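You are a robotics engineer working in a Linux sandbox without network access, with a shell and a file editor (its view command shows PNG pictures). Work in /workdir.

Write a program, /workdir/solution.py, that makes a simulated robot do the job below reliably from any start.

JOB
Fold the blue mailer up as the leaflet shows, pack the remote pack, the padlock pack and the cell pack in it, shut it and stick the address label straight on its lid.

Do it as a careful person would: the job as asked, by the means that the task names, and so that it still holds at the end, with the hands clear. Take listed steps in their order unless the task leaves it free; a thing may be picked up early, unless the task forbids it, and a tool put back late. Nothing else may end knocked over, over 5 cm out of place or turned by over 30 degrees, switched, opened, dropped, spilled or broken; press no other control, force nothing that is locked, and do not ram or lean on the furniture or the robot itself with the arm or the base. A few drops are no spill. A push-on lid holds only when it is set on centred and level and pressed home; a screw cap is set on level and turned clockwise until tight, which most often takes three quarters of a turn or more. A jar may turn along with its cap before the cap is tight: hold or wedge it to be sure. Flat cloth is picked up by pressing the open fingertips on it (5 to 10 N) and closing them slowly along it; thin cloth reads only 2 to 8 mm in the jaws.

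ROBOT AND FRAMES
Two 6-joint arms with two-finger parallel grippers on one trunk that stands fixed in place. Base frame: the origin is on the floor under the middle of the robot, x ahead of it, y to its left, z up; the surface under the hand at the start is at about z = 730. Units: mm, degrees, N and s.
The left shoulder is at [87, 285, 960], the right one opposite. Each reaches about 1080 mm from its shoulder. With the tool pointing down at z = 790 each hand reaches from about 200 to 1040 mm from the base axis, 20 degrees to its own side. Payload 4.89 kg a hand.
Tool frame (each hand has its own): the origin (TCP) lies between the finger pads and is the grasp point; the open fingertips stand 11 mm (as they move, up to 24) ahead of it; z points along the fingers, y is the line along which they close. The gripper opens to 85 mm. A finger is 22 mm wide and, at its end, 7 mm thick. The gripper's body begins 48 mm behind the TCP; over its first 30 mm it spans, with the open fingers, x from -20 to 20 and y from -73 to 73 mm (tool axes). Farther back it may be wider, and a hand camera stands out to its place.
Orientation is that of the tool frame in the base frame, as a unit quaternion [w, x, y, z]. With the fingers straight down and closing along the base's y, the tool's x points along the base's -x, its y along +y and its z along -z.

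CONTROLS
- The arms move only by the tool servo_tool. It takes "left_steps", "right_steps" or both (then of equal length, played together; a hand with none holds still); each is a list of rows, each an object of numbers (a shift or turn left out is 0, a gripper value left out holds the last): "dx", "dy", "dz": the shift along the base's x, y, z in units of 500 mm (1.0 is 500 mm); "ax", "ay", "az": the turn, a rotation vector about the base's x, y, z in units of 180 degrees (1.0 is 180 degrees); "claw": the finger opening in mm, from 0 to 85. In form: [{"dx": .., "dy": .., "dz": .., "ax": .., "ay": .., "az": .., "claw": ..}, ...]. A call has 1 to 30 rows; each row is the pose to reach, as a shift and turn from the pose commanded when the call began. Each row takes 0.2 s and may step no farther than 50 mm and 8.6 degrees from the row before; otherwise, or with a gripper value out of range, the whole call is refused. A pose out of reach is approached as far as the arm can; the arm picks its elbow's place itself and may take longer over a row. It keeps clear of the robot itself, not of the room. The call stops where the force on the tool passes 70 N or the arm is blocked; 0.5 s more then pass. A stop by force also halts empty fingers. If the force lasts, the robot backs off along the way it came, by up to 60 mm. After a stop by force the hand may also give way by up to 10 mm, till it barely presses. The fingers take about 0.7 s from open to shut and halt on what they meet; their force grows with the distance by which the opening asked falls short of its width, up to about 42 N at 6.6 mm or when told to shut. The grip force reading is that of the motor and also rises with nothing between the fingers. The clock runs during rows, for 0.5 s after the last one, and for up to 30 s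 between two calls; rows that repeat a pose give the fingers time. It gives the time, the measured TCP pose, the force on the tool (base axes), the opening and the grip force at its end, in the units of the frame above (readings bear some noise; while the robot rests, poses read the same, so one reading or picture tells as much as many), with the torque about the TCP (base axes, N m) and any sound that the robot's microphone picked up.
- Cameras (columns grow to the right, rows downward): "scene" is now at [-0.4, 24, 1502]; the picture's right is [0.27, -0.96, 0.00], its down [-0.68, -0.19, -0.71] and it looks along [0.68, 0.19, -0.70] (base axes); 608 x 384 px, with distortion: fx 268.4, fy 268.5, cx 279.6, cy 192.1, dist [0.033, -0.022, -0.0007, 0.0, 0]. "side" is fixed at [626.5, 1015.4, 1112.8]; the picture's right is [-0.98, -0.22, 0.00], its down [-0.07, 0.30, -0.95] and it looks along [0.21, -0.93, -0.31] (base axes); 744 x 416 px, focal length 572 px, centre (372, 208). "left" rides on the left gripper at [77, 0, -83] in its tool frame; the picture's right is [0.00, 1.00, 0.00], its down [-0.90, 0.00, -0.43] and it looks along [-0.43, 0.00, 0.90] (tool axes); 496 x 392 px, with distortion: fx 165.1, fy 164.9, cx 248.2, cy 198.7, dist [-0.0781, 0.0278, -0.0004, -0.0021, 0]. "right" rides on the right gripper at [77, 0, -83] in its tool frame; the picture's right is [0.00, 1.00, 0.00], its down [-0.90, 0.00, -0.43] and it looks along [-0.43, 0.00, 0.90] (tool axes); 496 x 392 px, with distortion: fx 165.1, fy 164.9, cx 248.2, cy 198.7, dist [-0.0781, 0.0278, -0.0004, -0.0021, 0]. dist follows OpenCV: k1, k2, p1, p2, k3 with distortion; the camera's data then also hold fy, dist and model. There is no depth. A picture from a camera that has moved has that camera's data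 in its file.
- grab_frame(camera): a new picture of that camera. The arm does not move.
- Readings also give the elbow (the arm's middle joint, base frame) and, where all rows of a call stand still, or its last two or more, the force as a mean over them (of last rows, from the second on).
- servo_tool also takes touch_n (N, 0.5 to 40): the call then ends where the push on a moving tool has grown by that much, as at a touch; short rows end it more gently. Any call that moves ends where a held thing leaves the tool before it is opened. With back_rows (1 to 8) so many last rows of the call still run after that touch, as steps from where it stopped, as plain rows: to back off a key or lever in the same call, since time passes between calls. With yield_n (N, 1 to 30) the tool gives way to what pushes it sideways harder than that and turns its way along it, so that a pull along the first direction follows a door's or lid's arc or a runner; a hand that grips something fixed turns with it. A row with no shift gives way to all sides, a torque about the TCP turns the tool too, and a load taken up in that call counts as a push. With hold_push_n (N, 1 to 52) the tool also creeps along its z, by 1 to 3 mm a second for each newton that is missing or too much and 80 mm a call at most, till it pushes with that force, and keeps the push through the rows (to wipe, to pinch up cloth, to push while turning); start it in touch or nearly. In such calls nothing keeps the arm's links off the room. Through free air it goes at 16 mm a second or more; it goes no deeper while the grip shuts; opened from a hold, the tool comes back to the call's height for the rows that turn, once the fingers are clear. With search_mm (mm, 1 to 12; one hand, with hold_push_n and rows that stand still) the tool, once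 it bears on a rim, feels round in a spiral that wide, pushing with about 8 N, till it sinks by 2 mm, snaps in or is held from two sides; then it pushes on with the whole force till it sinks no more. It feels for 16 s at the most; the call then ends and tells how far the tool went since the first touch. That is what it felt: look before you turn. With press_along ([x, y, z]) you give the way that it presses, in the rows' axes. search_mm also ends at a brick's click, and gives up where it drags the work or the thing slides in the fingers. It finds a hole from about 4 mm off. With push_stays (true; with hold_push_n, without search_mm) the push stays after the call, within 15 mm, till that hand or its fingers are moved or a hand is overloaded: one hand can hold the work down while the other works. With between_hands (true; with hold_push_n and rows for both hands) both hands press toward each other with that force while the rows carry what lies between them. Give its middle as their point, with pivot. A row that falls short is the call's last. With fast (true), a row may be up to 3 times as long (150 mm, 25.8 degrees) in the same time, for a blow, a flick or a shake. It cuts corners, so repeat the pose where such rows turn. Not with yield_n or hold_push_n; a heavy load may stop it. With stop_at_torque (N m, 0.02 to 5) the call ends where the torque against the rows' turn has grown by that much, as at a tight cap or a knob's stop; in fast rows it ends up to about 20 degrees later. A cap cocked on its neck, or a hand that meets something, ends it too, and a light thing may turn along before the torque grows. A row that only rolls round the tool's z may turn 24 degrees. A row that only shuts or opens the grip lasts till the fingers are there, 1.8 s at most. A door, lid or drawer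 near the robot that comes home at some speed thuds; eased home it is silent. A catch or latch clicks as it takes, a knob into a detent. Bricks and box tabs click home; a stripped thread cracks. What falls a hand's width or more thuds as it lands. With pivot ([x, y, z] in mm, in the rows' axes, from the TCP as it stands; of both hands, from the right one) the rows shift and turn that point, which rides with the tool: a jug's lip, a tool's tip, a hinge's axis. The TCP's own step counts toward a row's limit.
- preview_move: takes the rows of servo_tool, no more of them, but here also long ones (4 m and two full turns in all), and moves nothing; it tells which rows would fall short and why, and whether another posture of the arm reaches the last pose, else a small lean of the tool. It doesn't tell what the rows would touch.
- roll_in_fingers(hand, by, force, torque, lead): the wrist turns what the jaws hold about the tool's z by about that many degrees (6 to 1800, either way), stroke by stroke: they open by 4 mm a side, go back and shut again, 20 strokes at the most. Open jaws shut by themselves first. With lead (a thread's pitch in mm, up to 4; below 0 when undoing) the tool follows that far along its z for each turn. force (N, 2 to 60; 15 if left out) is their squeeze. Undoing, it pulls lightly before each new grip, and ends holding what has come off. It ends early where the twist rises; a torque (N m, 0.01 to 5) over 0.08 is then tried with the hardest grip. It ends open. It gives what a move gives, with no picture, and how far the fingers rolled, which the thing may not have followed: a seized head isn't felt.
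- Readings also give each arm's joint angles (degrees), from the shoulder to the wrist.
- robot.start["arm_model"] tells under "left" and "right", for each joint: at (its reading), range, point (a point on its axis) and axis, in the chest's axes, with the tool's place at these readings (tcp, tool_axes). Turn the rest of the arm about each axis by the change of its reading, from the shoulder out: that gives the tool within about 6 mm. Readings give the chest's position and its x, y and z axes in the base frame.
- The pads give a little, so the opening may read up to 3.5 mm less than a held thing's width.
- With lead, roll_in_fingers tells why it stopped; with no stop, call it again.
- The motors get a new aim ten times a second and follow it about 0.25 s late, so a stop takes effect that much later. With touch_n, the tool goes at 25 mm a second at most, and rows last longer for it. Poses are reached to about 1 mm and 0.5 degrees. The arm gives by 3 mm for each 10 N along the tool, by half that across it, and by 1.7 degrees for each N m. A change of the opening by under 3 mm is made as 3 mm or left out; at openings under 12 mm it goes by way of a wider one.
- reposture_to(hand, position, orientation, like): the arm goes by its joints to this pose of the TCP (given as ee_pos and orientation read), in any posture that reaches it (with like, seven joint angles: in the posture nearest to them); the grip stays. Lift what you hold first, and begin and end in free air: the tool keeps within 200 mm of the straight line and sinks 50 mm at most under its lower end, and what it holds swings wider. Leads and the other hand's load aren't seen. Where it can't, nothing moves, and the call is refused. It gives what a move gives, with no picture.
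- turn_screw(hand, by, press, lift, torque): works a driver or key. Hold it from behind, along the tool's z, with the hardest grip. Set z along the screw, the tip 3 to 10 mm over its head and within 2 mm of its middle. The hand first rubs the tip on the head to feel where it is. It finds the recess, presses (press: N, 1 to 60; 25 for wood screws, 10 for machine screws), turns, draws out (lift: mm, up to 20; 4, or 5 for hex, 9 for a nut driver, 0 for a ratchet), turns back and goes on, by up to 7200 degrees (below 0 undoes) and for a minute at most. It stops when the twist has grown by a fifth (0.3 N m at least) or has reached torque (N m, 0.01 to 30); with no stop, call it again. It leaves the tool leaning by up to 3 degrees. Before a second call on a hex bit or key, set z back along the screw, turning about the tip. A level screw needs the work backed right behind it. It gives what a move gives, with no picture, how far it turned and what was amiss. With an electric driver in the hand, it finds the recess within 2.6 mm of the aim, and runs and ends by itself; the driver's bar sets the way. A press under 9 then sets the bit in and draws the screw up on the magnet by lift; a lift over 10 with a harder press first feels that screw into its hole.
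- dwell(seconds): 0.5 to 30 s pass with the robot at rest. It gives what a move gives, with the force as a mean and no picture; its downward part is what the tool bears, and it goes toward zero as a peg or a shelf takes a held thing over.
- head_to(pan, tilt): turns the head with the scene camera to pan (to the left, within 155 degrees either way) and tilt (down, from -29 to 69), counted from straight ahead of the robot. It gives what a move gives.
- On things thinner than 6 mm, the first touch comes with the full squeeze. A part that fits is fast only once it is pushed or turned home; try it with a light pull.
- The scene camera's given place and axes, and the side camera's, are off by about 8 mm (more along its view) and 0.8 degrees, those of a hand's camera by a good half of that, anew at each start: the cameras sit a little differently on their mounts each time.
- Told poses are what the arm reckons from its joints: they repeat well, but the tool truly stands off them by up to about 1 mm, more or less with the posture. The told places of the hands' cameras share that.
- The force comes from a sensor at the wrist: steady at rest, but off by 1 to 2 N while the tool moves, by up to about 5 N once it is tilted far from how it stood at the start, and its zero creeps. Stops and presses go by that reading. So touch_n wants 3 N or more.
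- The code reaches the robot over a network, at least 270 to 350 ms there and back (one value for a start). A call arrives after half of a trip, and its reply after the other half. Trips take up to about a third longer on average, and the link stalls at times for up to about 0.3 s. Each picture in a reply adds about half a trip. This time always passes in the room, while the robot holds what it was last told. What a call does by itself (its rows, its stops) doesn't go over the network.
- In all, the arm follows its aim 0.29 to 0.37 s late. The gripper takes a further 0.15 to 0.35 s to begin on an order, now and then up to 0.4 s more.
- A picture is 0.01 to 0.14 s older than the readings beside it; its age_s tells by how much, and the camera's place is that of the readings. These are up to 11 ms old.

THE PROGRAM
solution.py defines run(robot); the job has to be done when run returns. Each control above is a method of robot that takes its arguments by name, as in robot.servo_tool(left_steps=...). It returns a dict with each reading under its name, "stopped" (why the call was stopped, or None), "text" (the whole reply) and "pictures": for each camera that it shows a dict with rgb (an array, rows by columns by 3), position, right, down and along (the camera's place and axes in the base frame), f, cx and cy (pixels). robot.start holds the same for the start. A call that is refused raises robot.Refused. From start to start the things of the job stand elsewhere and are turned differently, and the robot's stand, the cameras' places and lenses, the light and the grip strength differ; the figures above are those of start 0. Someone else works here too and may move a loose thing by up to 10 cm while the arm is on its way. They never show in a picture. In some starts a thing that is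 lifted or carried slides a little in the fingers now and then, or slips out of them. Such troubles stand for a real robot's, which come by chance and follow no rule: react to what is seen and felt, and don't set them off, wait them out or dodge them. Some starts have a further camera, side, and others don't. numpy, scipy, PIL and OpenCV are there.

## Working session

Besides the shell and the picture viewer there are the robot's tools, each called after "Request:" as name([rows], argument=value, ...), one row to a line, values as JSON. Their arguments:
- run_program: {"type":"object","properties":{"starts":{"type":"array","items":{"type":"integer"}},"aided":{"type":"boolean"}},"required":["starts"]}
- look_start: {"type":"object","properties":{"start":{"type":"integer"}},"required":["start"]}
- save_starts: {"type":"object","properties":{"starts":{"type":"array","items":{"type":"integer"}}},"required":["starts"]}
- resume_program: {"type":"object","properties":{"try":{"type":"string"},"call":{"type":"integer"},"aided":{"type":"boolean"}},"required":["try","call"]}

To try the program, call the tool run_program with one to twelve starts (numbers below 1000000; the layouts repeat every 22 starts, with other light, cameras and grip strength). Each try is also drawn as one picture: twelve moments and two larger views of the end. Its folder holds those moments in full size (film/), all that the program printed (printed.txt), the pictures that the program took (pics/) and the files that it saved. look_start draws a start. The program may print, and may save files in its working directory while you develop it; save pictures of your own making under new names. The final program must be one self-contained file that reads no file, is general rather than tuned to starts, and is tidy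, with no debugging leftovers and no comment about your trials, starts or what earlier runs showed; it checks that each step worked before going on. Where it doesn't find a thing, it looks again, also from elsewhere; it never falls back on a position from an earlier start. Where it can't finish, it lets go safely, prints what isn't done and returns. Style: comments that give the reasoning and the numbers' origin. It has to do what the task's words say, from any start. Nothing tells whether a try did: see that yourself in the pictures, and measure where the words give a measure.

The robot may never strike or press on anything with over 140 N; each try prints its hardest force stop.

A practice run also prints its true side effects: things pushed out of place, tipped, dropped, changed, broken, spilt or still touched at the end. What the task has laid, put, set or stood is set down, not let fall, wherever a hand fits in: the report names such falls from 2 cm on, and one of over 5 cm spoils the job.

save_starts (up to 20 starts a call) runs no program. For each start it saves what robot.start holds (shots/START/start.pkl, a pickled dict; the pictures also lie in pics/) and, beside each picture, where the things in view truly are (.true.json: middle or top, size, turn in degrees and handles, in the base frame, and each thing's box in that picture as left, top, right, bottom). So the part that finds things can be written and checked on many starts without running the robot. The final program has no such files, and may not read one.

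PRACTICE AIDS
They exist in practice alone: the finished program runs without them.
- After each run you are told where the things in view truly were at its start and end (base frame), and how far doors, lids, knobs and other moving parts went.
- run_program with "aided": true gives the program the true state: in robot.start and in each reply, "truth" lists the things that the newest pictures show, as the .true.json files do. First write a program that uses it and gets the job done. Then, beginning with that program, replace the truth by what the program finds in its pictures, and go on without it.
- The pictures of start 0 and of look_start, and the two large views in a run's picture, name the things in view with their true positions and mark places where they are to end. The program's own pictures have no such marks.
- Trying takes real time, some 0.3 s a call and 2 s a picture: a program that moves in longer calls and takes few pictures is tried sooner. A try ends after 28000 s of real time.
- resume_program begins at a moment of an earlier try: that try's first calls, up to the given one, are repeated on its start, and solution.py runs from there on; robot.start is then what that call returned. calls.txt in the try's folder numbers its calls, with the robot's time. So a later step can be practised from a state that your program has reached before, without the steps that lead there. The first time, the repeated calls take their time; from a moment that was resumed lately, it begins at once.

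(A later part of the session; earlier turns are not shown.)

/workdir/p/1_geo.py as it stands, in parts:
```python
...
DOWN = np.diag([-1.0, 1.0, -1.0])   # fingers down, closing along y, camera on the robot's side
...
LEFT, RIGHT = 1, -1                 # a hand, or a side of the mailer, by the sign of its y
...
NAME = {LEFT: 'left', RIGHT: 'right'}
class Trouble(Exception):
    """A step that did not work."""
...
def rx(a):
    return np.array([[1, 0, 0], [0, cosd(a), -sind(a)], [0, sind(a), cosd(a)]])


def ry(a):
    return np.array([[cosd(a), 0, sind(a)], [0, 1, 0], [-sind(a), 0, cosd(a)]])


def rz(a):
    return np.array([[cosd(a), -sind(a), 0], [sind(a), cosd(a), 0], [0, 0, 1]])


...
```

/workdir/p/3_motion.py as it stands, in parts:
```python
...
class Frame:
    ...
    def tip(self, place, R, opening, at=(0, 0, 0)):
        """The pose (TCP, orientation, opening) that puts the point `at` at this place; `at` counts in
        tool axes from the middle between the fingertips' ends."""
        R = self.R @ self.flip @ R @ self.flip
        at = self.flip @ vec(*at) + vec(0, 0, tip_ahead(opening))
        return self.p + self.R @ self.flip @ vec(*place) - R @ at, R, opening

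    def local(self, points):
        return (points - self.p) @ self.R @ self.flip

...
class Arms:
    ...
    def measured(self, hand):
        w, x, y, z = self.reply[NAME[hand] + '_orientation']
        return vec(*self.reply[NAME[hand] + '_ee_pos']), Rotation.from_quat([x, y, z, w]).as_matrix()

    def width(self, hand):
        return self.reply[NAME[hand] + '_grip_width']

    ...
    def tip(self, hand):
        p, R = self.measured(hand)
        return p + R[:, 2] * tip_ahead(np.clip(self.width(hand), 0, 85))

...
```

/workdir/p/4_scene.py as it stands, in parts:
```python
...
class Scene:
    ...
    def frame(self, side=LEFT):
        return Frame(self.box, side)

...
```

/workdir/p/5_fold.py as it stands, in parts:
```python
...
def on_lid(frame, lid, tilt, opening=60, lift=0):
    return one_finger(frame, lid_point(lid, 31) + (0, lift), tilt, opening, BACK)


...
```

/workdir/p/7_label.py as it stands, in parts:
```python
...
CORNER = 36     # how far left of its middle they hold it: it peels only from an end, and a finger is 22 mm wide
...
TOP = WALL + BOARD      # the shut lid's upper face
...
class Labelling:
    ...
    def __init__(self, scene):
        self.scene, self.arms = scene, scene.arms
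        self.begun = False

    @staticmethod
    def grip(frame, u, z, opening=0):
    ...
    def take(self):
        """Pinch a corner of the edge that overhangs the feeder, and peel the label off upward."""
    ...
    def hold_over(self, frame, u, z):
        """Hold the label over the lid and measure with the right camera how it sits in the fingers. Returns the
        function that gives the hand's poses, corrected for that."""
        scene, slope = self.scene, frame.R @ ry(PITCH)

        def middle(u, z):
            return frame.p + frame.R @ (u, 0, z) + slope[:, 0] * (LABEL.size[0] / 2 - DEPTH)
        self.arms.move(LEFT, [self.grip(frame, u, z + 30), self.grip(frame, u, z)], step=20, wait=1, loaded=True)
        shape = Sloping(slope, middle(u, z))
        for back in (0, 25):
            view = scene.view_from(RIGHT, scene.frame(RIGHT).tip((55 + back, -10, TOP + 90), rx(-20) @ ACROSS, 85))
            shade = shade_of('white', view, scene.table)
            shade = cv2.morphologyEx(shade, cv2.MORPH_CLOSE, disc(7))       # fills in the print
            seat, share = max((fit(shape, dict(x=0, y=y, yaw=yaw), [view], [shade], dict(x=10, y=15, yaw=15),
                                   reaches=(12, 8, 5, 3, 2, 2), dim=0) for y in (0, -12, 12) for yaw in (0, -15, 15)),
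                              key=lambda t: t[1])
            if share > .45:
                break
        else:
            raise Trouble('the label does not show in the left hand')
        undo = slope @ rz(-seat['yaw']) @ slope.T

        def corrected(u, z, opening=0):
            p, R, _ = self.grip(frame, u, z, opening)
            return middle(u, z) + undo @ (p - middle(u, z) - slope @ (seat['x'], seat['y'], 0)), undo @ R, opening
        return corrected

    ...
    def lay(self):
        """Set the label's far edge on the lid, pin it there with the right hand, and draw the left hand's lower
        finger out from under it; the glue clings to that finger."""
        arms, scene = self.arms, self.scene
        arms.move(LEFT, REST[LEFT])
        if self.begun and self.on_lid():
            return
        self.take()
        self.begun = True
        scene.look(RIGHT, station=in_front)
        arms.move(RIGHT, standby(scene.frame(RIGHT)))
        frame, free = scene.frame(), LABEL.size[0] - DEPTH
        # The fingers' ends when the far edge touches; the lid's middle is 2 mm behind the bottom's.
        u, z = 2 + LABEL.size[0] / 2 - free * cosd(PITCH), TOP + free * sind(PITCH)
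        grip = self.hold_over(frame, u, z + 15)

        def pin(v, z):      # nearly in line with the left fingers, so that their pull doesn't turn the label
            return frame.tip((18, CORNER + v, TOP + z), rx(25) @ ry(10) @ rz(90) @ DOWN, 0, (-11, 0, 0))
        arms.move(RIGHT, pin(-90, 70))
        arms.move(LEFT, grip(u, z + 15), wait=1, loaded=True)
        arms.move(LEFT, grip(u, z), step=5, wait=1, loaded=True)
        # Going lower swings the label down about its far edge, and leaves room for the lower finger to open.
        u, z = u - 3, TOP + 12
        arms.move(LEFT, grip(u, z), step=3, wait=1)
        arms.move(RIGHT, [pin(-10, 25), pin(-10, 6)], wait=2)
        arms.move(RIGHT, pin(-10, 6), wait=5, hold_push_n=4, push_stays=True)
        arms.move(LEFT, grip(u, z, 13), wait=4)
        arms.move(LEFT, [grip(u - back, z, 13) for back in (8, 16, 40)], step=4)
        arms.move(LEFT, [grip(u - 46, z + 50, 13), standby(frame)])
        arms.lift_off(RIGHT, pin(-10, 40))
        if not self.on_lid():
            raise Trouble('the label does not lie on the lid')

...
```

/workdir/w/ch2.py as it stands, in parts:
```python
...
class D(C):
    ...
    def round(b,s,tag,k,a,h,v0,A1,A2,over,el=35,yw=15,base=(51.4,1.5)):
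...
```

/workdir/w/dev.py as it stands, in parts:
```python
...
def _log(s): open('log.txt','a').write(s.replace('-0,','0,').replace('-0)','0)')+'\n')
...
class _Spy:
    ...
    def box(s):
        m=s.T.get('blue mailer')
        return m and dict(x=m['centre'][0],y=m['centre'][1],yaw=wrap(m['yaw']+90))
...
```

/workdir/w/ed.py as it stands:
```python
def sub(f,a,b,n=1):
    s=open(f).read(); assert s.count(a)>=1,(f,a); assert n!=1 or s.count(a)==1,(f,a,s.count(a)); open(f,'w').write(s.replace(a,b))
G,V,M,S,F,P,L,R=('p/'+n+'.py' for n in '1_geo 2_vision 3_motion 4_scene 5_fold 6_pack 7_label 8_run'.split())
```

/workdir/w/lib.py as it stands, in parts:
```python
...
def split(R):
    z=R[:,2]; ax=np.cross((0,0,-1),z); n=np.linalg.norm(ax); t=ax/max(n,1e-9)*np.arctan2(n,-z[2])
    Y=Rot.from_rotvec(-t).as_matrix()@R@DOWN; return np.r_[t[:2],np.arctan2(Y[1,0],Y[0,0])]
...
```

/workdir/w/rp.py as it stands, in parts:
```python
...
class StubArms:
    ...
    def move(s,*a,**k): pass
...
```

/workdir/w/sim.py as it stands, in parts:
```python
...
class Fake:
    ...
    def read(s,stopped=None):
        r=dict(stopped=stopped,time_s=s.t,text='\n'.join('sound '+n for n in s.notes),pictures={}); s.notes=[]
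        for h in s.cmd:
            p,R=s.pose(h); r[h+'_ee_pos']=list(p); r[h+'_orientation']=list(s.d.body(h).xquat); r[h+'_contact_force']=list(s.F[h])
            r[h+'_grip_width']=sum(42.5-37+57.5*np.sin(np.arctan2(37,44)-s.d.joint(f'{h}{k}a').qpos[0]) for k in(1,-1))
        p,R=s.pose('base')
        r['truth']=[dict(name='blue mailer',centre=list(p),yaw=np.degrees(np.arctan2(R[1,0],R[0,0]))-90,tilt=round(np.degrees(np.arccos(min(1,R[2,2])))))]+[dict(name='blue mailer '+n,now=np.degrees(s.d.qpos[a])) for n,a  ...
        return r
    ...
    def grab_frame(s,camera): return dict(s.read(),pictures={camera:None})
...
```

View /workdir/w/m.jpg

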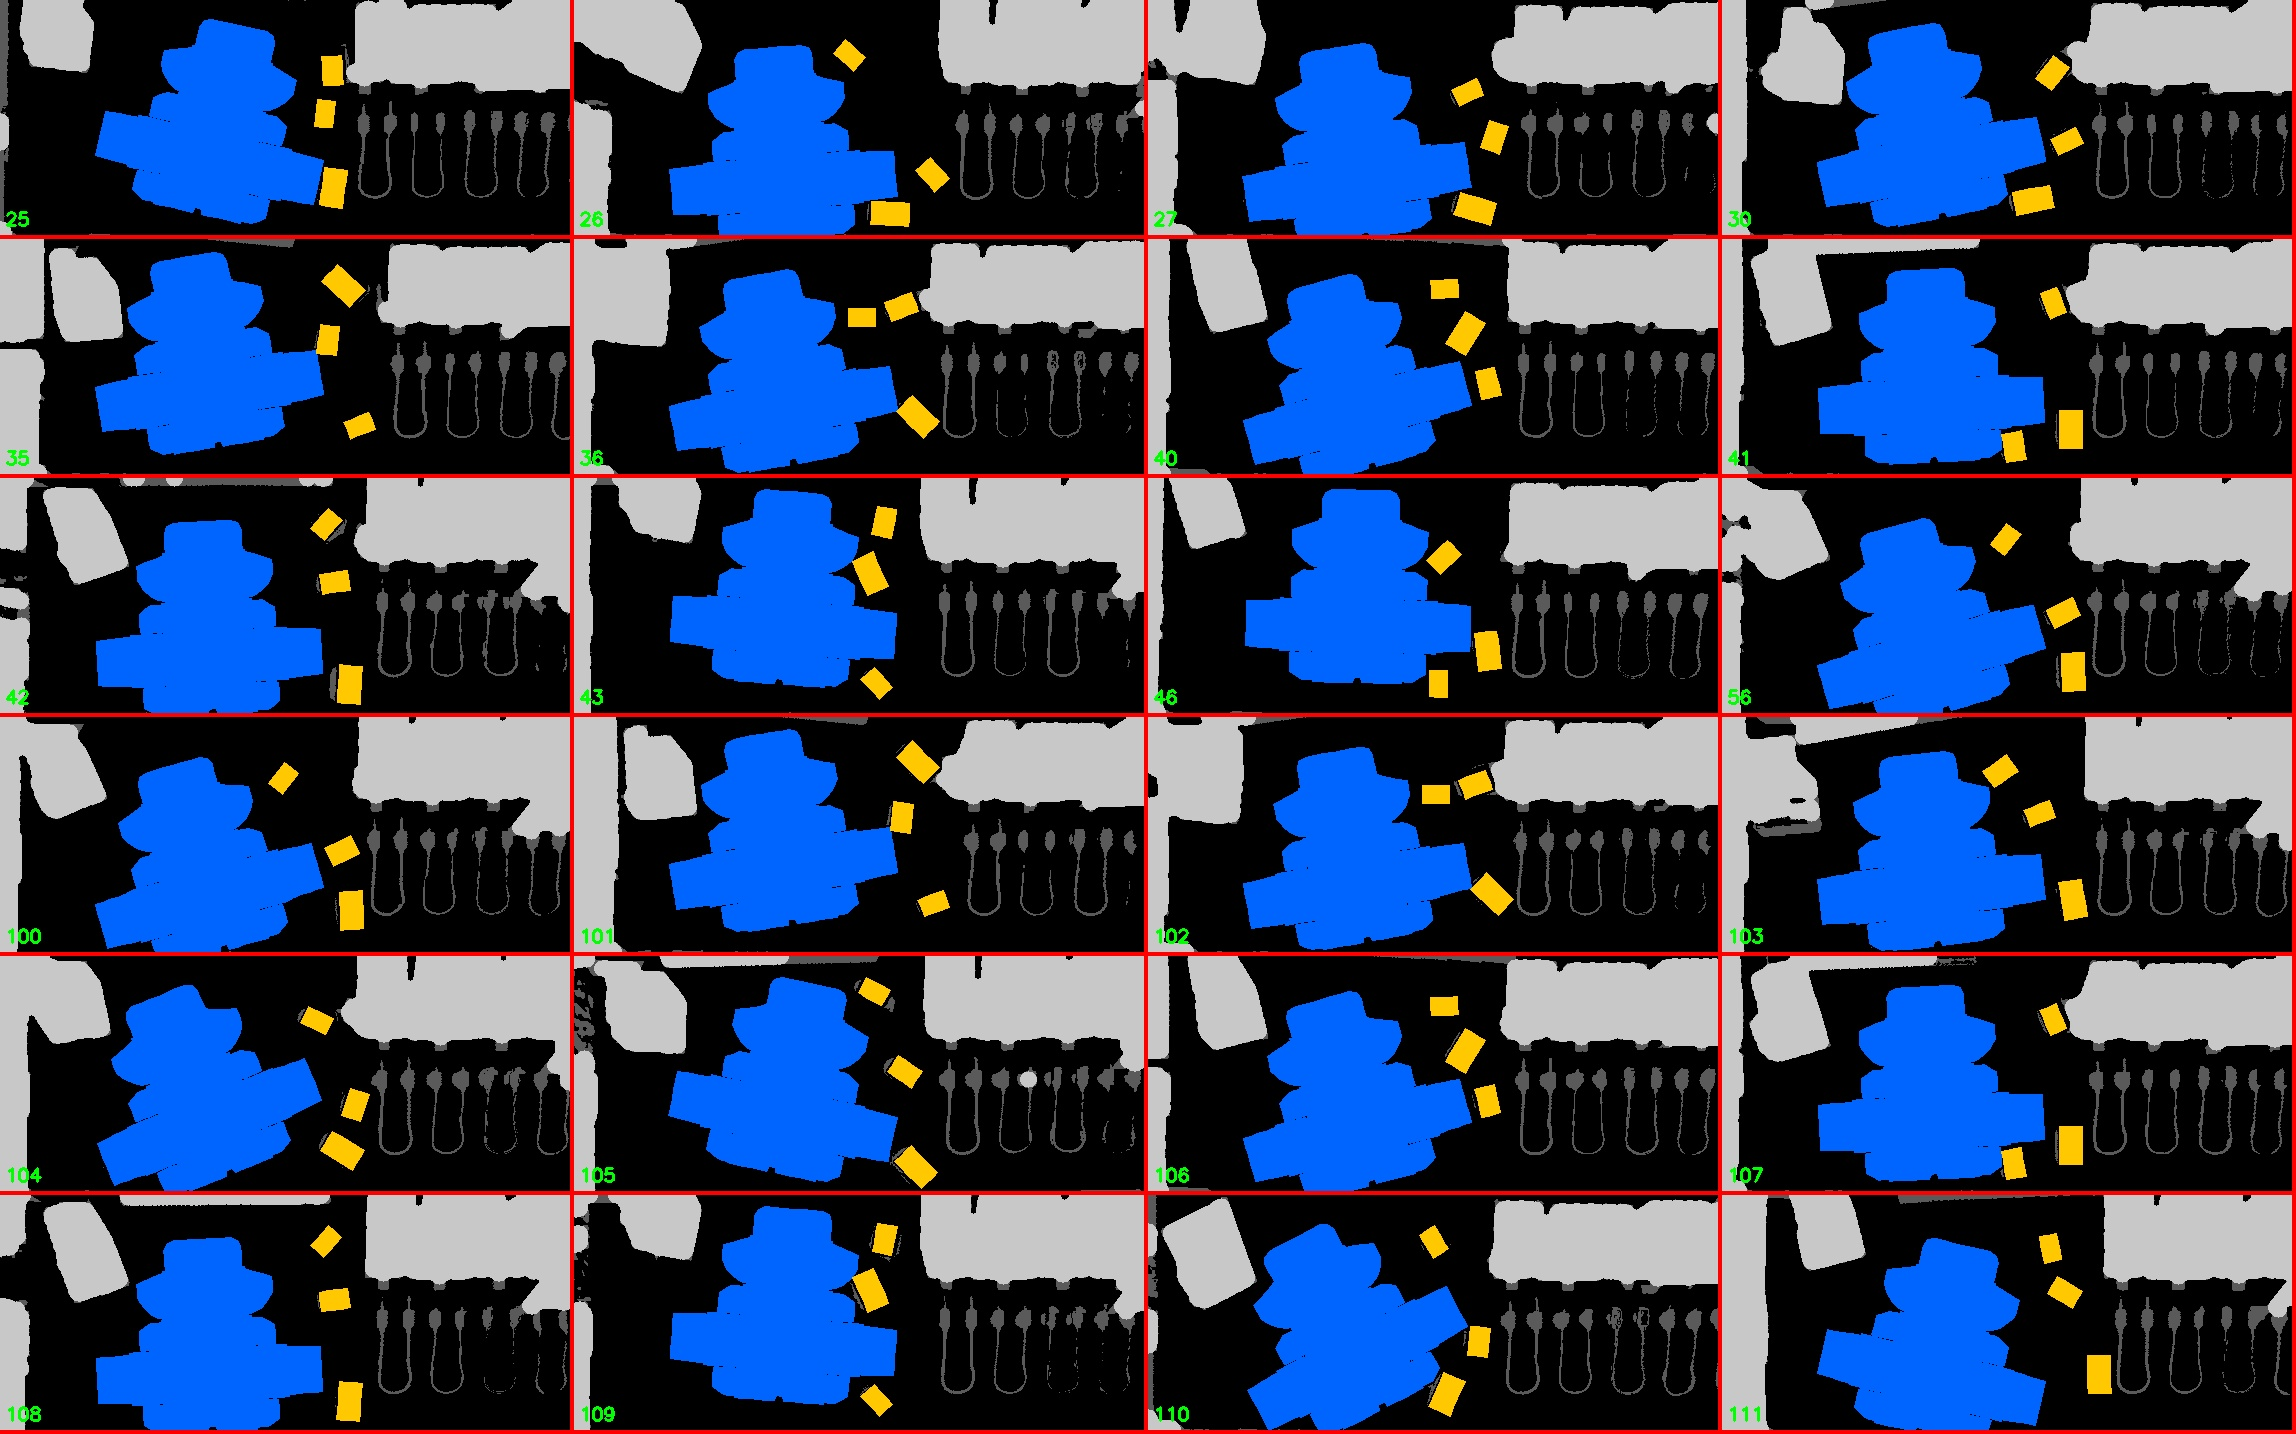

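Request:
resume_program(try="047_start104", call=403, aided=true)

```text
start 104: the program ran to its end; ended at 833 s after 28 calls; force stops 0; side effects: order label is still touched; order label does not stay where it was left; picture: runs/048_start104/film.png
truly, at the start (base frame, mm): blue mailer middle [787.0, 301.0, 731.0], turned -68.0 degrees; remote pack middle [729.0, 35.0, 739.0], turned -31.0 degrees; blue mailer inside top [790.0, 302.0, 733.0], turned -68.0 degrees; padlock pack middle [820.0, 8.0, 738.0], turned -107.0 degrees; cell pack middle [986.0, 86.0, 738.0], turned 153.0 degrees; address label middle [938.0, 551.0, 806.0], turned -79.0 degrees; green lead middle [777.0, -70.0, 734.0]; black lead middle [777.0, -175.0, 734.0]; blue mailer left front ear middle [669.0, 375.0, 731.0], turned to -0.0 degrees (shut 90.0, open 0.0); green plug middle [878.0, -96.0, 737.0], turned -90.0 degrees; green plug middle [878.0, -44.0, 737.0], turned -90.0 degrees; blue mailer left wall top middle [727.0, 449.0, 731.0], turned to -0.0 degrees (shut 90.0, open 0.0); blue mailer left inner wall middle [714.0, 481.0, 731.0], turned to -0.0 degrees (shut 90.0, open 0.0); blue mailer left outer wall middle [740.0, 417.0, 731.0], turned to -0.0 degrees (shut 90.0, open 0.0); blue mailer front wall middle [710.0, 270.0, 731.0], turned to 0.0 degrees (shut 90.0, open 0.0); black plug middle [868.0, -149.0, 737.0], turned -90.0 degrees
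truly, at the end (base frame, mm): blue mailer middle [717.0, 219.0, 731.0], turned -90.0 degrees; remote pack middle [721.0, 269.0, 742.0], turned -90.0 degrees; blue mailer inside top [721.0, 219.0, 733.0], turned -90.0 degrees; padlock pack middle [722.0, 165.0, 741.0], turned -88.0 degrees; cell pack middle [721.0, 215.0, 741.0], turned 91.0 degrees; address label middle [677.0, 343.0, 957.0], turned -86.0 degrees; blue mailer lid middle [717.0, 219.0, 792.0], turned to 91.4 degrees (shut 90.0, open 0.0); blue mailer right wall top middle [717.0, 129.0, 795.0], turned to 88.1 degrees (shut 90.0, open 0.0); blue mailer tuck flap middle [668.0, 219.0, 762.0], turned to 88.2 degrees (shut 90.0, open 0.0); blue mailer front wall middle [665.0, 219.0, 763.0], turned to 89.3 degrees (shut 90.0, open 0.0); blue mailer right lid wing middle [719.0, 138.0, 769.0], turned to 92.0 degrees (shut 90.0, open 0.0); blue mailer left wall top middle [716.0, 309.0, 794.0], turned to 91.0 degrees (shut 90.0, open 0.0); blue mailer back wall middle [767.0, 220.0, 763.0], turned to 91.1 degrees (shut 90.0, open 0.0); blue mailer right inner wall middle [717.0, 133.0, 764.0], turned to 91.3 degrees (shut 90.0, open 0.0); blue mailer right front ear middle [688.0, 129.0, 762.0], turned to 89.4 degrees (shut 90.0, open 0.0); blue mailer right outer wall middle [717.0, 126.0, 763.0], turned to 89.6 degrees (shut 90.0, open 0.0)
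truly, parts that move: blue mailer left front ear turns from 90 (shut) to 0 (open) degrees: -0 at the start, -0 to 172 on the way, 89.4 at the end; blue mailer left wall top turns from 90 (shut) to 0 (open) degrees: -0 at the start, -0 to 99.4 on the way, 91 at the end; blue mailer left inner wall turns from 90 (shut) to 0 (open) degrees: -0 at the start, -0 to 108.8 on the way, 88.4 at the end; blue mailer left outer wall turns from 90 (shut) to 0 (open) degrees: -0 at the start, -0 to 90.4 on the way, 89.6 at the end; blue mailer front wall turns from 90 (shut) to 0 (open) degrees: 0 at the start, 0 to 96.4 on the way, 89.3 at the end; blue mailer left back ear turns from 90 (shut) to 0 (open) degrees: 0 at the start, -12.3 to 172 on the way, 89.5 at the end; blue mailer right front ear turns from 90 (shut) to 0 (open) degrees: -0 at the start, -0 to 172 on the way, 89.4 at the end; blue mailer back wall turns from 90 (shut) to 0 (open) degrees: -0 at the start, -0 to 148.5 on the way, 91.1 at the end
The mailer is folded, packed, shut and labelled.
```

```bash
cd /workdir && cat runs/048_start104/log.txt | w/fl | cut -c1-170; for s in 25 30 41 46; do awk '/^== 10/{p=1} p' runs/046_start$s/log.txt | grep -E 'lay2[0-9]' | w/fl | cut -c1-110 | tail -7; echo; done
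```

```text
#404 lay4 L(-97,261,261)w85 Rs=88 Ls=91 Rfe=89 Lfe=89 Ro=90 Lo=90 Rw=92 Lw=93 Ri=91 Li=88 Rbe=90 lid=91 front=89 tuck=88 rem(4,50,12,0,0) pad(5,-54,11,2,0) cell(4,-4,11,1
#405 view_from1 L(63,231,260)w85
#407 view_from1 L(191,327,140)w85
  see#408 add 1.00 err(-0.9,-0.2,0.4)
#409 take3 L(173,359,80)w30
#410 take4 L(201,365,77)w30
#411 take6 L(201,365,80)w2 FL(0,3,4) lab(223,332,79,10,11)
#412 take7 L(202,365,87)w2 FL(2,3,3) lab(223,332,83,9,21)
#413 take11 L(201,365,130)w0 lab(218,332,119,6,35)
#414 view_from1 R(-10,-10,145)w85 back=91
  look#415 0.70 err(0.2,-1.0,0.6)
#416 lay10 R(-56,-185,206)w85 lab(221,330,119,5,35)
#417 hold_over7 L(-4,37,101)w0 Lbe=90 lab(6,0,89,-6,35)
#418 view_from1 R(55,10,154)w85 lab(6,1,89,-5,35)
#420 lay18 R(18,-64,131)w0 lab(6,0,89,-5,35)
#421 lay19 L(-5,39,101)w0 lab(5,3,89,-4,36)
#422 lay20 L(-5,39,86)w0 lab(7,3,78,0,35)
#423 lay23 L(-8,39,81)w1 FL(1,3,5) lab(6,3,75,0,26)
#424 lay24 R(19,15,73)w0 FR(1,-4,13) lab(6,3,74,0,25)
#425 lay25 FL(1,3,4) R(19,15,73)w0 FR(0,0,5) lab(6,3,75,0,26)
#426 lay26 L(-9,39,78)w13 lab(4,1,76,-2,10)
#427 lay27 L(-48,38,79)w13 FR(0,-1,4) lab(-33,5,72,7,17)
#428 lay28 L(-56,185,206)w85 lab(-40,124,230,1,73)
#429 lay29 R(17,16,97)w0 lab(-39,124,229,1,73)
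#430 view_from1 R(-10,-9,145)w85 lab(-39,125,227,2,73)
  look#431 0.72 err(0.0,-0.7,0.5)
  see#431 add 0.00 err(72.7,-127.7,-3.5)
EXC Trouble('the label does not lie on the lid') @ lay:1806 < CUSTOM:1976
== end call 431 t=832
#424 lay23 L(-8,41,81)w1 lab(6,4,75,1,27)
#425 lay24 R(18,18,73)w0 FR(0,-1,13) lab(5,4,74,1,25)
#426 lay25 R(19,17,73)w0 FR(2,1,6)
#427 lay26 L(-8,41,79)w13 lab(3,2,76,-3,10)
#428 lay27 L(-48,41,79)w13 FR(-1,0,5) lab(0,4,66,-1,2)
#429 lay28 L(-55,185,206)w85 FR(-1,0,5)
#430 lay29 R(17,15,95)w0 lab(0,4,64,-1,3)

#358 lay23 L(-9,38,80)w1 FL(-2,3,3) lab(4,2,75,1,26)
#359 lay24 R(19,16,72)w0 FR(0,-2,14) lab(4,2,74,1,24)
#360 lay25 R(20,15,73)w0 FR(1,2,5)
#361 lay26 L(-9,38,79)w13 lab(3,0,76,0,9)
#362 lay27 L(-49,38,78)w13 lab(1,2,66,0,1)
#363 lay28 L(-55,185,205)w85
#364 lay29 R(17,15,97)w0 lab(0,2,64,0,3)

#414 lay23 L(-10,40,80)w1 FL(-1,0,5) lab(5,2,74,0,25)
#415 lay24 R(19,16,72)w0 FR(0,-2,10)
#416 lay25 R(19,16,73)w0 FR(0,0,5)
#417 lay26 L(-9,40,79)w13 lab(3,0,76,-2,8)
#418 lay27 L(-49,40,79)w13 lab(2,2,67,-1,2)
#419 lay28 L(-55,185,205)w85 FR(0,-2,4)
#420 lay29 R(17,16,96)w0 lab(1,2,64,-1,3)

#381 lay23 L(-10,38,81)w1 FL(-1,-1,5) lab(4,2,75,0,26)
#382 lay24 R(18,15,72)w0 FR(0,-1,12)
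#383 lay25 R(19,15,72)w0 FR(0,2,6)
#384 lay26 L(-10,39,80)w13 FR(-1,0,5) lab(2,0,76,-3,10)
#385 lay27 L(-50,38,79)w13 FR(-1,1,5) lab(0,2,67,-3,1)
#386 lay28 L(-55,184,205)w85 FR(-1,1,5) lab(0,2,65,-3,0)
#387 lay29 R(17,16,97)w0
```

```bash
cd /workdir && cat > w/x.py <<'E'

def CUSTOM(scene,folding,packing,labelling):
    arms=scene.arms
    arms.aim={h:(*arms.measured(h),0.) for h in NAME}
    scene.box.update(x=717.2,y=218,yaw=.6); frame=scene.frame()
    def pin(v, z): return frame.tip((18, CORNER + v, TOP + z), rx(25) @ ry(10) @ rz(90) @ DOWN, 0, (-11, 0, 0))
    def show(tag,cams=('left','right')):
        for c in cams: arms.robot.grab_frame(camera=c)
        t=SPY.T['address label']; _log(tag+' '+str({k:v for k,v in t.items() if k not in('name','box','size')}))
    p0,R0,_=arms.aim[LEFT]
    def grip(back,o): return p0-frame.R[:,0]*back,R0,o
    show('start',('left',))
    arms.move(RIGHT, [pin(-10, 25), pin(-10, 6)], wait=2)
    arms.move(RIGHT, pin(-10, 6), wait=5, hold_push_n=PUSH, push_stays=True)
    show('pinned')
    arms.move(LEFT, grip(0,13), wait=4)
    show('open',('left','right','scene'))
    for b in (3,6,9,12,16,24,40):
        arms.move(LEFT, grip(b,13), step=4)
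    show('back')
CALL=423
FINE=('lab',)
PUSH=4
E
w/build dev "RESUME=('/workdir/w/s104.pk',10)$(cat w/x.py)"
```

```text
(no output)
```

Request:
resume_program(try="047_start104", call=423, aided=true)

```text
start 104: the program ran to its end; ended at 833 s after 18 calls; force stops 0; side effects: order label is still touched; order box lid is still touched; picture: runs/049_start104/film.png
truly, at the start (base frame, mm): blue mailer middle [787.0, 301.0, 731.0], turned -68.0 degrees; remote pack middle [729.0, 35.0, 739.0], turned -31.0 degrees; blue mailer inside top [790.0, 302.0, 733.0], turned -68.0 degrees; padlock pack middle [820.0, 8.0, 738.0], turned -107.0 degrees; cell pack middle [986.0, 86.0, 738.0], turned 153.0 degrees; address label middle [938.0, 551.0, 806.0], turned -79.0 degrees; green lead middle [777.0, -70.0, 734.0]; black lead middle [777.0, -175.0, 734.0]; blue mailer left front ear middle [669.0, 375.0, 731.0], turned to -0.0 degrees (shut 90.0, open 0.0); green plug middle [878.0, -96.0, 737.0], turned -90.0 degrees; green plug middle [878.0, -44.0, 737.0], turned -90.0 degrees; blue mailer left wall top middle [727.0, 449.0, 731.0], turned to -0.0 degrees (shut 90.0, open 0.0); blue mailer left inner wall middle [714.0, 481.0, 731.0], turned to -0.0 degrees (shut 90.0, open 0.0); blue mailer left outer wall middle [740.0, 417.0, 731.0], turned to -0.0 degrees (shut 90.0, open 0.0); blue mailer front wall middle [710.0, 270.0, 731.0], turned to 0.0 degrees (shut 90.0, open 0.0); black plug middle [868.0, -149.0, 737.0], turned -90.0 degrees
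truly, at the end (base frame, mm): address label middle [715.0, 223.0, 795.0], turned -87.0 degrees; blue mailer lid middle [717.0, 219.0, 792.0], turned to 91.4 degrees (shut 90.0, open 0.0); blue mailer back wall middle [767.0, 220.0, 763.0], turned to 91.1 degrees (shut 90.0, open 0.0); blue mailer front wall middle [665.0, 219.0, 763.0], turned to 89.3 degrees (shut 90.0, open 0.0); blue mailer left front ear middle [687.0, 309.0, 762.0], turned to 89.4 degrees (shut 90.0, open 0.0); blue mailer left wall top middle [716.0, 309.0, 794.0], turned to 91.0 degrees (shut 90.0, open 0.0); blue mailer left lid wing middle [717.0, 300.0, 769.0], turned to 92.9 degrees (shut 90.0, open 0.0); blue mailer right wall top middle [717.0, 129.0, 795.0], turned to 88.1 degrees (shut 90.0, open 0.0); blue mailer right lid wing middle [719.0, 138.0, 769.0], turned to 92.0 degrees (shut 90.0, open 0.0); blue mailer left inner wall middle [716.0, 306.0, 764.0], turned to 88.4 degrees (shut 90.0, open 0.0); blue mailer left outer wall middle [716.0, 313.0, 763.0], turned to 89.6 degrees (shut 90.0, open 0.0); blue mailer right inner wall middle [717.0, 133.0, 764.0], turned to 91.3 degrees (shut 90.0, open 0.0); blue mailer right back ear middle [746.0, 129.0, 761.0], turned to 89.5 degrees (shut 90.0, open 0.0); blue mailer right outer wall middle [717.0, 126.0, 763.0], turned to 89.6 degrees (shut 90.0, open 0.0); green lead middle [777.0, -70.0, 734.0]; green plug middle [878.0, -44.0, 737.0], turned -90.0 degrees
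truly, parts that move: blue mailer left front ear turns from 90 (shut) to 0 (open) degrees: -0 at the start, -0 to 89.4 on the way, 89.4 at the end; blue mailer left wall top turns from 90 (shut) to 0 (open) degrees: -0 at the start, -0 to 91 on the way, 91 at the end; blue mailer left inner wall turns from 90 (shut) to 0 (open) degrees: -0 at the start, -0 to 88.4 on the way, 88.4 at the end; blue mailer left outer wall turns from 90 (shut) to 0 (open) degrees: -0 at the start, -0 to 89.6 on the way, 89.6 at the end; blue mailer front wall turns from 90 (shut) to 0 (open) degrees: 0 at the start, 0 to 89.3 on the way, 89.3 at the end; blue mailer right wall top turns from 90 (shut) to 0 (open) degrees: 88.1 at the start, 88.1 to 88.1 on the way, 88.1 at the end; blue mailer right outer wall turns from 90 (shut) to 0 (open) degrees: 89.6 at the start, 89.6 to 89.6 on the way, 89.6 at the end; blue mailer right lid wing turns from 90 (shut) to 0 (open) degrees: 92 at the start, 92 to 92 on the way, 92 at the end
The mailer is folded, packed, shut and labelled.
```

```bash
cd /workdir && cat runs/049_start104/log.txt | w/fl | cut -c1-200; ls runs/049_start104/pics/*.png; python - <<'E'
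import cv2,glob,numpy as np
F=[f for f in sorted(glob.glob('/workdir/runs/049_start104/pics/*.png')) if not f.split('/')[-1].startswith('000') and 'scene' not in f]
I=[]
for f in F:
    im=cv2.imread(f)[130:330,130:370]; im=cv2.resize(im,None,fx=2,fy=2,interpolation=cv2.INTER_CUBIC); cv2.putText(im,f.split('/')[-1],(5,20),0,.6,(0,255,0),2); I.append(im)
I+=[I[0]*0]*(-len(I)%4)
cv2.imwrite('/workdir/w/m.jpg',np.vstack([np.hstack(I[i:i+4]) for i in range(0,len(I),4)]))
E
```

```text
start {'centre': [723.0, 221.0, 805.0], 'yaw': -89.0, 'tilt': 26, 'foot_top_z': [795.0, 815.0]}
#425  R(19,15,73)w0 FR(0,-3,14) lid=92 Ls=91 Lw=93 front=89 Li=88 Lo=90 Rs=88 Rw=92 Ri=91 Ro=90 Lfe=89 back=91
#426  R(20,14,73)w0 FR(2,1,5)
pinned {'centre': [723.0, 221.0, 805.0], 'yaw': -89.0, 'tilt': 26, 'foot_top_z': [795.0, 814.0]}
#429  L(-8,39,78)w13 FR(0,0,5) tuck=88 Rbe=90
open {'centre': [721.0, 221.0, 801.0], 'yaw': -89.0, 'tilt': 16, 'foot_top_z': [795.0, 807.0]}
#433  L(-11,39,78)w13
#434  L(-14,39,78)w13
#435  L(-17,39,78)w13
#436  L(-20,39,78)w13
#437  L(-24,39,78)w13
#438  L(-32,39,78)w13
#439  L(-48,39,78)w13
back {'centre': [715.0, 223.0, 795.0], 'yaw': -87.0, 'tilt': 1, 'foot_top_z': [795.0, 796.0]}
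== end call 441 t=832
runs/049_start104/pics/480_left.png
runs/049_start104/pics/483_left.png
runs/049_start104/pics/484_right.png
runs/049_start104/pics/486_left.png
runs/049_start104/pics/487_right.png
runs/049_start104/pics/488_scene.png
runs/049_start104/pics/496_left.png
runs/049_start104/pics/497_right.png
```

View /workdir/w/m.jpg

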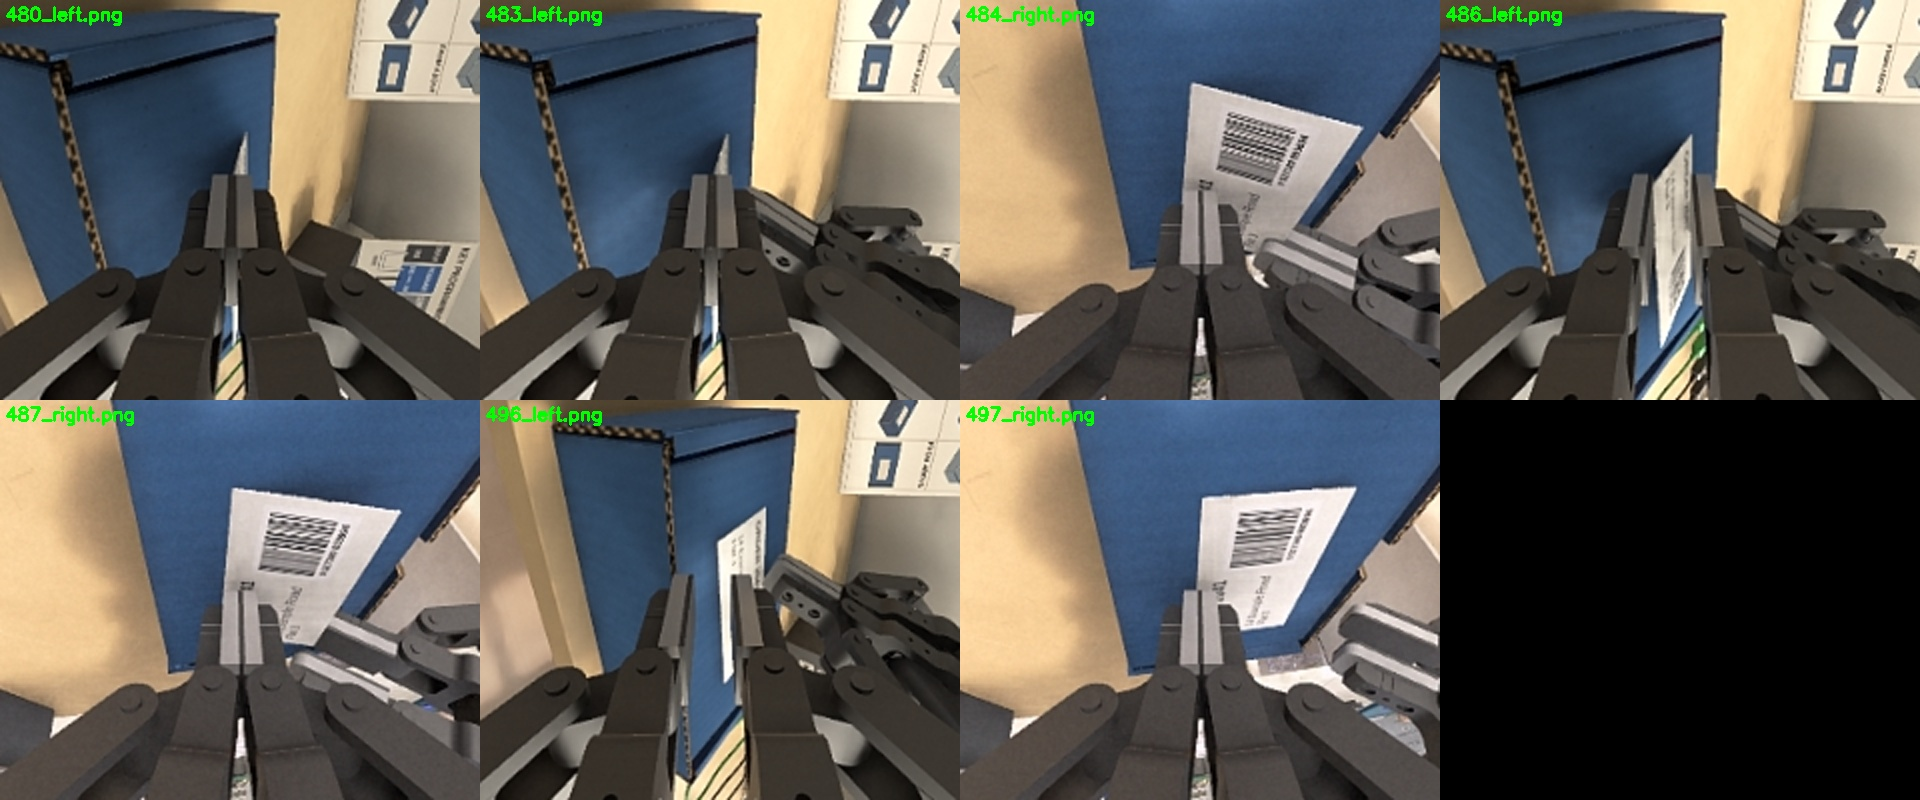

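```bash
cd /workdir && python - <<'E'
exec(open('w/ed.py').read())
sub(L,"""        self.begun = False

    @staticmethod""","""        self.in_hand = False    # whether the label was last seen in the left hand
        self.laid = 0           # how often it has been set on the lid

    @staticmethod""")
sub(L,"""        else:
            raise Trouble('the label does not show in the left hand')
""","""        self.in_hand = share > .45
        if not self.in_hand:
            raise Trouble('the label does not show in the left hand')
""")
sub(L,"""        if self.begun and self.on_lid():
            return
        self.take()
        self.begun = True
        scene.look""","""        if self.laid and self.on_lid():
            return
        if self.in_hand:        # it has stayed on that finger
            arms.grip(LEFT, 0)
        else:
            self.take()
        scene.look""")
sub(L,"""        arms.move(RIGHT, pin(-10, 6), wait=5, hold_push_n=4, push_stays=True)
""","""        # The glue pulls with about what a 4 N pin holds: so twice that, and more once the label has come along.
        arms.move(RIGHT, pin(-10, 6), wait=5, hold_push_n=12 if self.laid else 8, push_stays=True)
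        self.laid += 1
""")
E
cat > w/x.py <<'E'

def CUSTOM(scene,folding,packing,labelling):
    scene.arms.aim={h:(*scene.arms.measured(h),float(np.clip(scene.arms.width(h),0,85))) for h in NAME}
    labelling.lay()
CALL=403
FINE=('lab',)
E
w/build dev "RESUME=('/workdir/w/s104.pk',10)$(cat w/x.py)"
```

```text
(no output)
```

Request:
resume_program(try="047_start104", call=403, aided=true)

```text
start 104: the program ran to its end; ended at 834 s after 28 calls; force stops 0; side effects: none; picture: runs/050_start104/film.png
truly, at the start (base frame, mm): blue mailer middle [787.0, 301.0, 731.0], turned -68.0 degrees; remote pack middle [729.0, 35.0, 739.0], turned -31.0 degrees; blue mailer inside top [790.0, 302.0, 733.0], turned -68.0 degrees; padlock pack middle [820.0, 8.0, 738.0], turned -107.0 degrees; cell pack middle [986.0, 86.0, 738.0], turned 153.0 degrees; address label middle [938.0, 551.0, 806.0], turned -79.0 degrees; green lead middle [777.0, -70.0, 734.0]; black lead middle [777.0, -175.0, 734.0]; blue mailer left front ear middle [669.0, 375.0, 731.0], turned to -0.0 degrees (shut 90.0, open 0.0); green plug middle [878.0, -96.0, 737.0], turned -90.0 degrees; green plug middle [878.0, -44.0, 737.0], turned -90.0 degrees; blue mailer left wall top middle [727.0, 449.0, 731.0], turned to -0.0 degrees (shut 90.0, open 0.0); blue mailer left inner wall middle [714.0, 481.0, 731.0], turned to -0.0 degrees (shut 90.0, open 0.0); blue mailer left outer wall middle [740.0, 417.0, 731.0], turned to -0.0 degrees (shut 90.0, open 0.0); blue mailer front wall middle [710.0, 270.0, 731.0], turned to 0.0 degrees (shut 90.0, open 0.0); black plug middle [868.0, -149.0, 737.0], turned -90.0 degrees
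truly, at the end (base frame, mm): address label middle [719.0, 221.0, 794.0], turned -92.0 degrees; blue mailer lid middle [717.0, 219.0, 792.0], turned to 91.5 degrees (shut 90.0, open 0.0); blue mailer right wall top middle [717.0, 129.0, 795.0], turned to 88.1 degrees (shut 90.0, open 0.0); blue mailer tuck flap middle [668.0, 219.0, 762.0], turned to 88.1 degrees (shut 90.0, open 0.0); blue mailer front wall middle [665.0, 219.0, 763.0], turned to 89.3 degrees (shut 90.0, open 0.0); blue mailer left wall top middle [716.0, 309.0, 794.0], turned to 91.0 degrees (shut 90.0, open 0.0); blue mailer back wall middle [767.0, 220.0, 763.0], turned to 91.2 degrees (shut 90.0, open 0.0); blue mailer right inner wall middle [717.0, 133.0, 764.0], turned to 91.3 degrees (shut 90.0, open 0.0); blue mailer right outer wall middle [717.0, 126.0, 763.0], turned to 89.6 degrees (shut 90.0, open 0.0); blue mailer left inner wall middle [716.0, 306.0, 764.0], turned to 88.4 degrees (shut 90.0, open 0.0); blue mailer left outer wall middle [716.0, 313.0, 763.0], turned to 89.6 degrees (shut 90.0, open 0.0); green lead middle [777.0, -70.0, 734.0]; green plug middle [878.0, -44.0, 737.0], turned -90.0 degrees; green plug middle [878.0, -96.0, 737.0], turned -90.0 degrees; label feeder middle [998.0, 563.0, 767.0], turned -79.0 degrees; black lead middle [777.0, -175.0, 734.0]
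truly, parts that move: blue mailer left front ear turns from 90 (shut) to 0 (open) degrees: -0 at the start, -0 to -0 on the way, -0 at the end; blue mailer left wall top turns from 90 (shut) to 0 (open) degrees: -0 at the start, -0 to 91 on the way, 91 at the end; blue mailer left inner wall turns from 90 (shut) to 0 (open) degrees: -0 at the start, -0 to 88.4 on the way, 88.4 at the end; blue mailer left outer wall turns from 90 (shut) to 0 (open) degrees: -0 at the start, -0 to 89.6 on the way, 89.6 at the end; blue mailer front wall turns from 90 (shut) to 0 (open) degrees: 0 at the start, 0 to 89.3 on the way, 89.3 at the end; blue mailer right wall top turns from 90 (shut) to 0 (open) degrees: 88.1 at the start, 88.1 to 88.1 on the way, 88.1 at the end; blue mailer right outer wall turns from 90 (shut) to 0 (open) degrees: 89.6 at the start, 89.6 to 89.6 on the way, 89.6 at the end; blue mailer right lid wing turns from 90 (shut) to 0 (open) degrees: 92 at the start, 92 to 92 on the way, 92 at the end
The mailer is folded, packed, shut and labelled.
```

```bash
cd /workdir && tail -14 runs/050_start104/log.txt | w/fl | cut -c1-170
```

```text
#420 lay20 R(18,-64,131)w0 lab(6,0,88,-5,36)
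#421 lay21 L(-4,40,101)w0 lab(6,4,89,-4,36)
#422 lay22 L(-5,40,86)w0 lab(8,4,78,0,35)
#423 lay25 L(-8,40,81)w1 FL(-1,3,6) lab(6,4,75,0,27)
#424 lay26 R(19,16,73)w0 FR(0,-3,13) lab(6,4,74,0,25)
#425 lay28 FL(-1,3,4) R(19,16,73)w0 FR(1,1,9) lab(6,4,75,0,25)
#426 lay30 L(-7,40,78)w13 FR(0,-1,8) lab(4,1,76,-3,9)
#427 lay31 L(-47,41,79)w13 FR(2,-2,8) lab(2,3,67,-3,2)
#428 lay32 L(-55,185,205)w85 FR(2,0,7) lab(2,3,66,-3,2)
#429 lay33 R(17,16,95)w0 lab(2,3,64,-3,3)
#430 view_from1 R(-10,-10,145)w85
  look#431 0.72 err(0.3,-1.0,0.6)
  see#431 add 1.00 err(-0.1,0.2,0.4)
== end call 431 t=833
```

```bash
cd /workdir && cat > w/x.py <<'E'

def CUSTOM(scene,folding,packing,labelling):
    arms=scene.arms
    arms.aim={h:(*arms.measured(h),float(np.clip(arms.width(h),0,85))) for h in NAME}
    mv=arms.move
    def show(tag,cams=('left','right')):
        t=SPY.T['address label']; _log(tag+' '+str({k:v for k,v in t.items() if k not in('name','box','size')}))
        for c in cams: arms.robot.grab_frame(camera=c)
        t=SPY.T['address label']; _log(tag+' '+str({k:v for k,v in t.items() if k not in('name','box','size')})+f' R{scene.frame().local(arms.tip(RIGHT)).round(1)}')
    def move(hand,way,**k):
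        r=mv(hand,way,**k)
        if hand==LEFT and isinstance(way,tuple) and way[2]==13:
            show('open',('left','right','side'))
            p,R,o=way
            for b in (3,6,10,16):
                mv(LEFT,(p-b*scene.frame().R[:,0],R,o),step=4); show(f'b{b}')
            raise Trouble('stop')
        return r
    arms.move=move
    labelling.lay()
CALL=403
FINE=('lab',)
E
sed -i "s/,'side'))/))/" w/x.py; w/build dev "RESUME=('/workdir/w/s104.pk',10)$(cat w/x.py)"
```

```text
(no output)
```

Request:
resume_program(try="047_start104", call=403, aided=true)

```text
start 104: the program ran to its end; ended at 829 s after 37 calls; force stops 0; side effects: order label is still touched; picture: runs/051_start104/film.png
truly, at the start (base frame, mm): blue mailer middle [787.0, 301.0, 731.0], turned -68.0 degrees; remote pack middle [729.0, 35.0, 739.0], turned -31.0 degrees; blue mailer inside top [790.0, 302.0, 733.0], turned -68.0 degrees; padlock pack middle [820.0, 8.0, 738.0], turned -107.0 degrees; cell pack middle [986.0, 86.0, 738.0], turned 153.0 degrees; address label middle [938.0, 551.0, 806.0], turned -79.0 degrees; green lead middle [777.0, -70.0, 734.0]; black lead middle [777.0, -175.0, 734.0]; blue mailer left front ear middle [669.0, 375.0, 731.0], turned to -0.0 degrees (shut 90.0, open 0.0); green plug middle [878.0, -96.0, 737.0], turned -90.0 degrees; green plug middle [878.0, -44.0, 737.0], turned -90.0 degrees; blue mailer left wall top middle [727.0, 449.0, 731.0], turned to -0.0 degrees (shut 90.0, open 0.0); blue mailer left inner wall middle [714.0, 481.0, 731.0], turned to -0.0 degrees (shut 90.0, open 0.0); blue mailer left outer wall middle [740.0, 417.0, 731.0], turned to -0.0 degrees (shut 90.0, open 0.0); blue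 mailer front wall middle [710.0, 270.0, 731.0], turned to 0.0 degrees (shut 90.0, open 0.0); black plug middle [868.0, -149.0, 737.0], turned -90.0 degrees
truly, at the end (base frame, mm): address label middle [720.0, 221.0, 797.0], turned -89.0 degrees; blue mailer lid middle [717.0, 219.0, 792.0], turned to 91.5 degrees (shut 90.0, open 0.0); blue mailer back wall middle [767.0, 220.0, 763.0], turned to 91.1 degrees (shut 90.0, open 0.0); blue mailer front wall middle [665.0, 219.0, 763.0], turned to 89.3 degrees (shut 90.0, open 0.0); blue mailer tuck flap middle [668.0, 219.0, 762.0], turned to 88.1 degrees (shut 90.0, open 0.0); blue mailer left wall top middle [716.0, 309.0, 794.0], turned to 91.0 degrees (shut 90.0, open 0.0); blue mailer left front ear middle [687.0, 309.0, 762.0], turned to 89.4 degrees (shut 90.0, open 0.0); blue mailer left lid wing middle [717.0, 300.0, 769.0], turned to 92.9 degrees (shut 90.0, open 0.0); blue mailer left inner wall middle [716.0, 306.0, 764.0], turned to 88.4 degrees (shut 90.0, open 0.0); blue mailer left outer wall middle [716.0, 313.0, 763.0], turned to 89.6 degrees (shut 90.0, open 0.0); blue mailer right wall top middle [717.0, 129.0, 795.0], turned to 88.1 degrees (shut 90.0, open 0.0); blue mailer right lid wing middle [719.0, 138.0, 769.0], turned to 92.0 degrees (shut 90.0, open 0.0); blue mailer right inner wall middle [717.0, 133.0, 764.0], turned to 91.3 degrees (shut 90.0, open 0.0); blue mailer right back ear middle [746.0, 129.0, 761.0], turned to 89.5 degrees (shut 90.0, open 0.0); blue mailer right outer wall middle [717.0, 126.0, 763.0], turned to 89.6 degrees (shut 90.0, open 0.0); green lead middle [777.0, -70.0, 734.0]
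truly, parts that move: blue mailer left front ear turns from 90 (shut) to 0 (open) degrees: -0 at the start, -0 to 89.4 on the way, 89.4 at the end; blue mailer left wall top turns from 90 (shut) to 0 (open) degrees: -0 at the start, -0 to 91 on the way, 91 at the end; blue mailer left inner wall turns from 90 (shut) to 0 (open) degrees: -0 at the start, -0 to 88.4 on the way, 88.4 at the end; blue mailer left outer wall turns from 90 (shut) to 0 (open) degrees: -0 at the start, -0 to 89.6 on the way, 89.6 at the end; blue mailer front wall turns from 90 (shut) to 0 (open) degrees: 0 at the start, 0 to 89.3 on the way, 89.3 at the end; blue mailer right wall top turns from 90 (shut) to 0 (open) degrees: 88.1 at the start, 88.1 to 88.1 on the way, 88.1 at the end; blue mailer right outer wall turns from 90 (shut) to 0 (open) degrees: 89.6 at the start, 89.6 to 89.6 on the way, 89.6 at the end; blue mailer right lid wing turns from 90 (shut) to 0 (open) degrees: 92 at the start, 92 to 92 on the way, 92 at the end
The mailer is folded, packed, shut and labelled.
```

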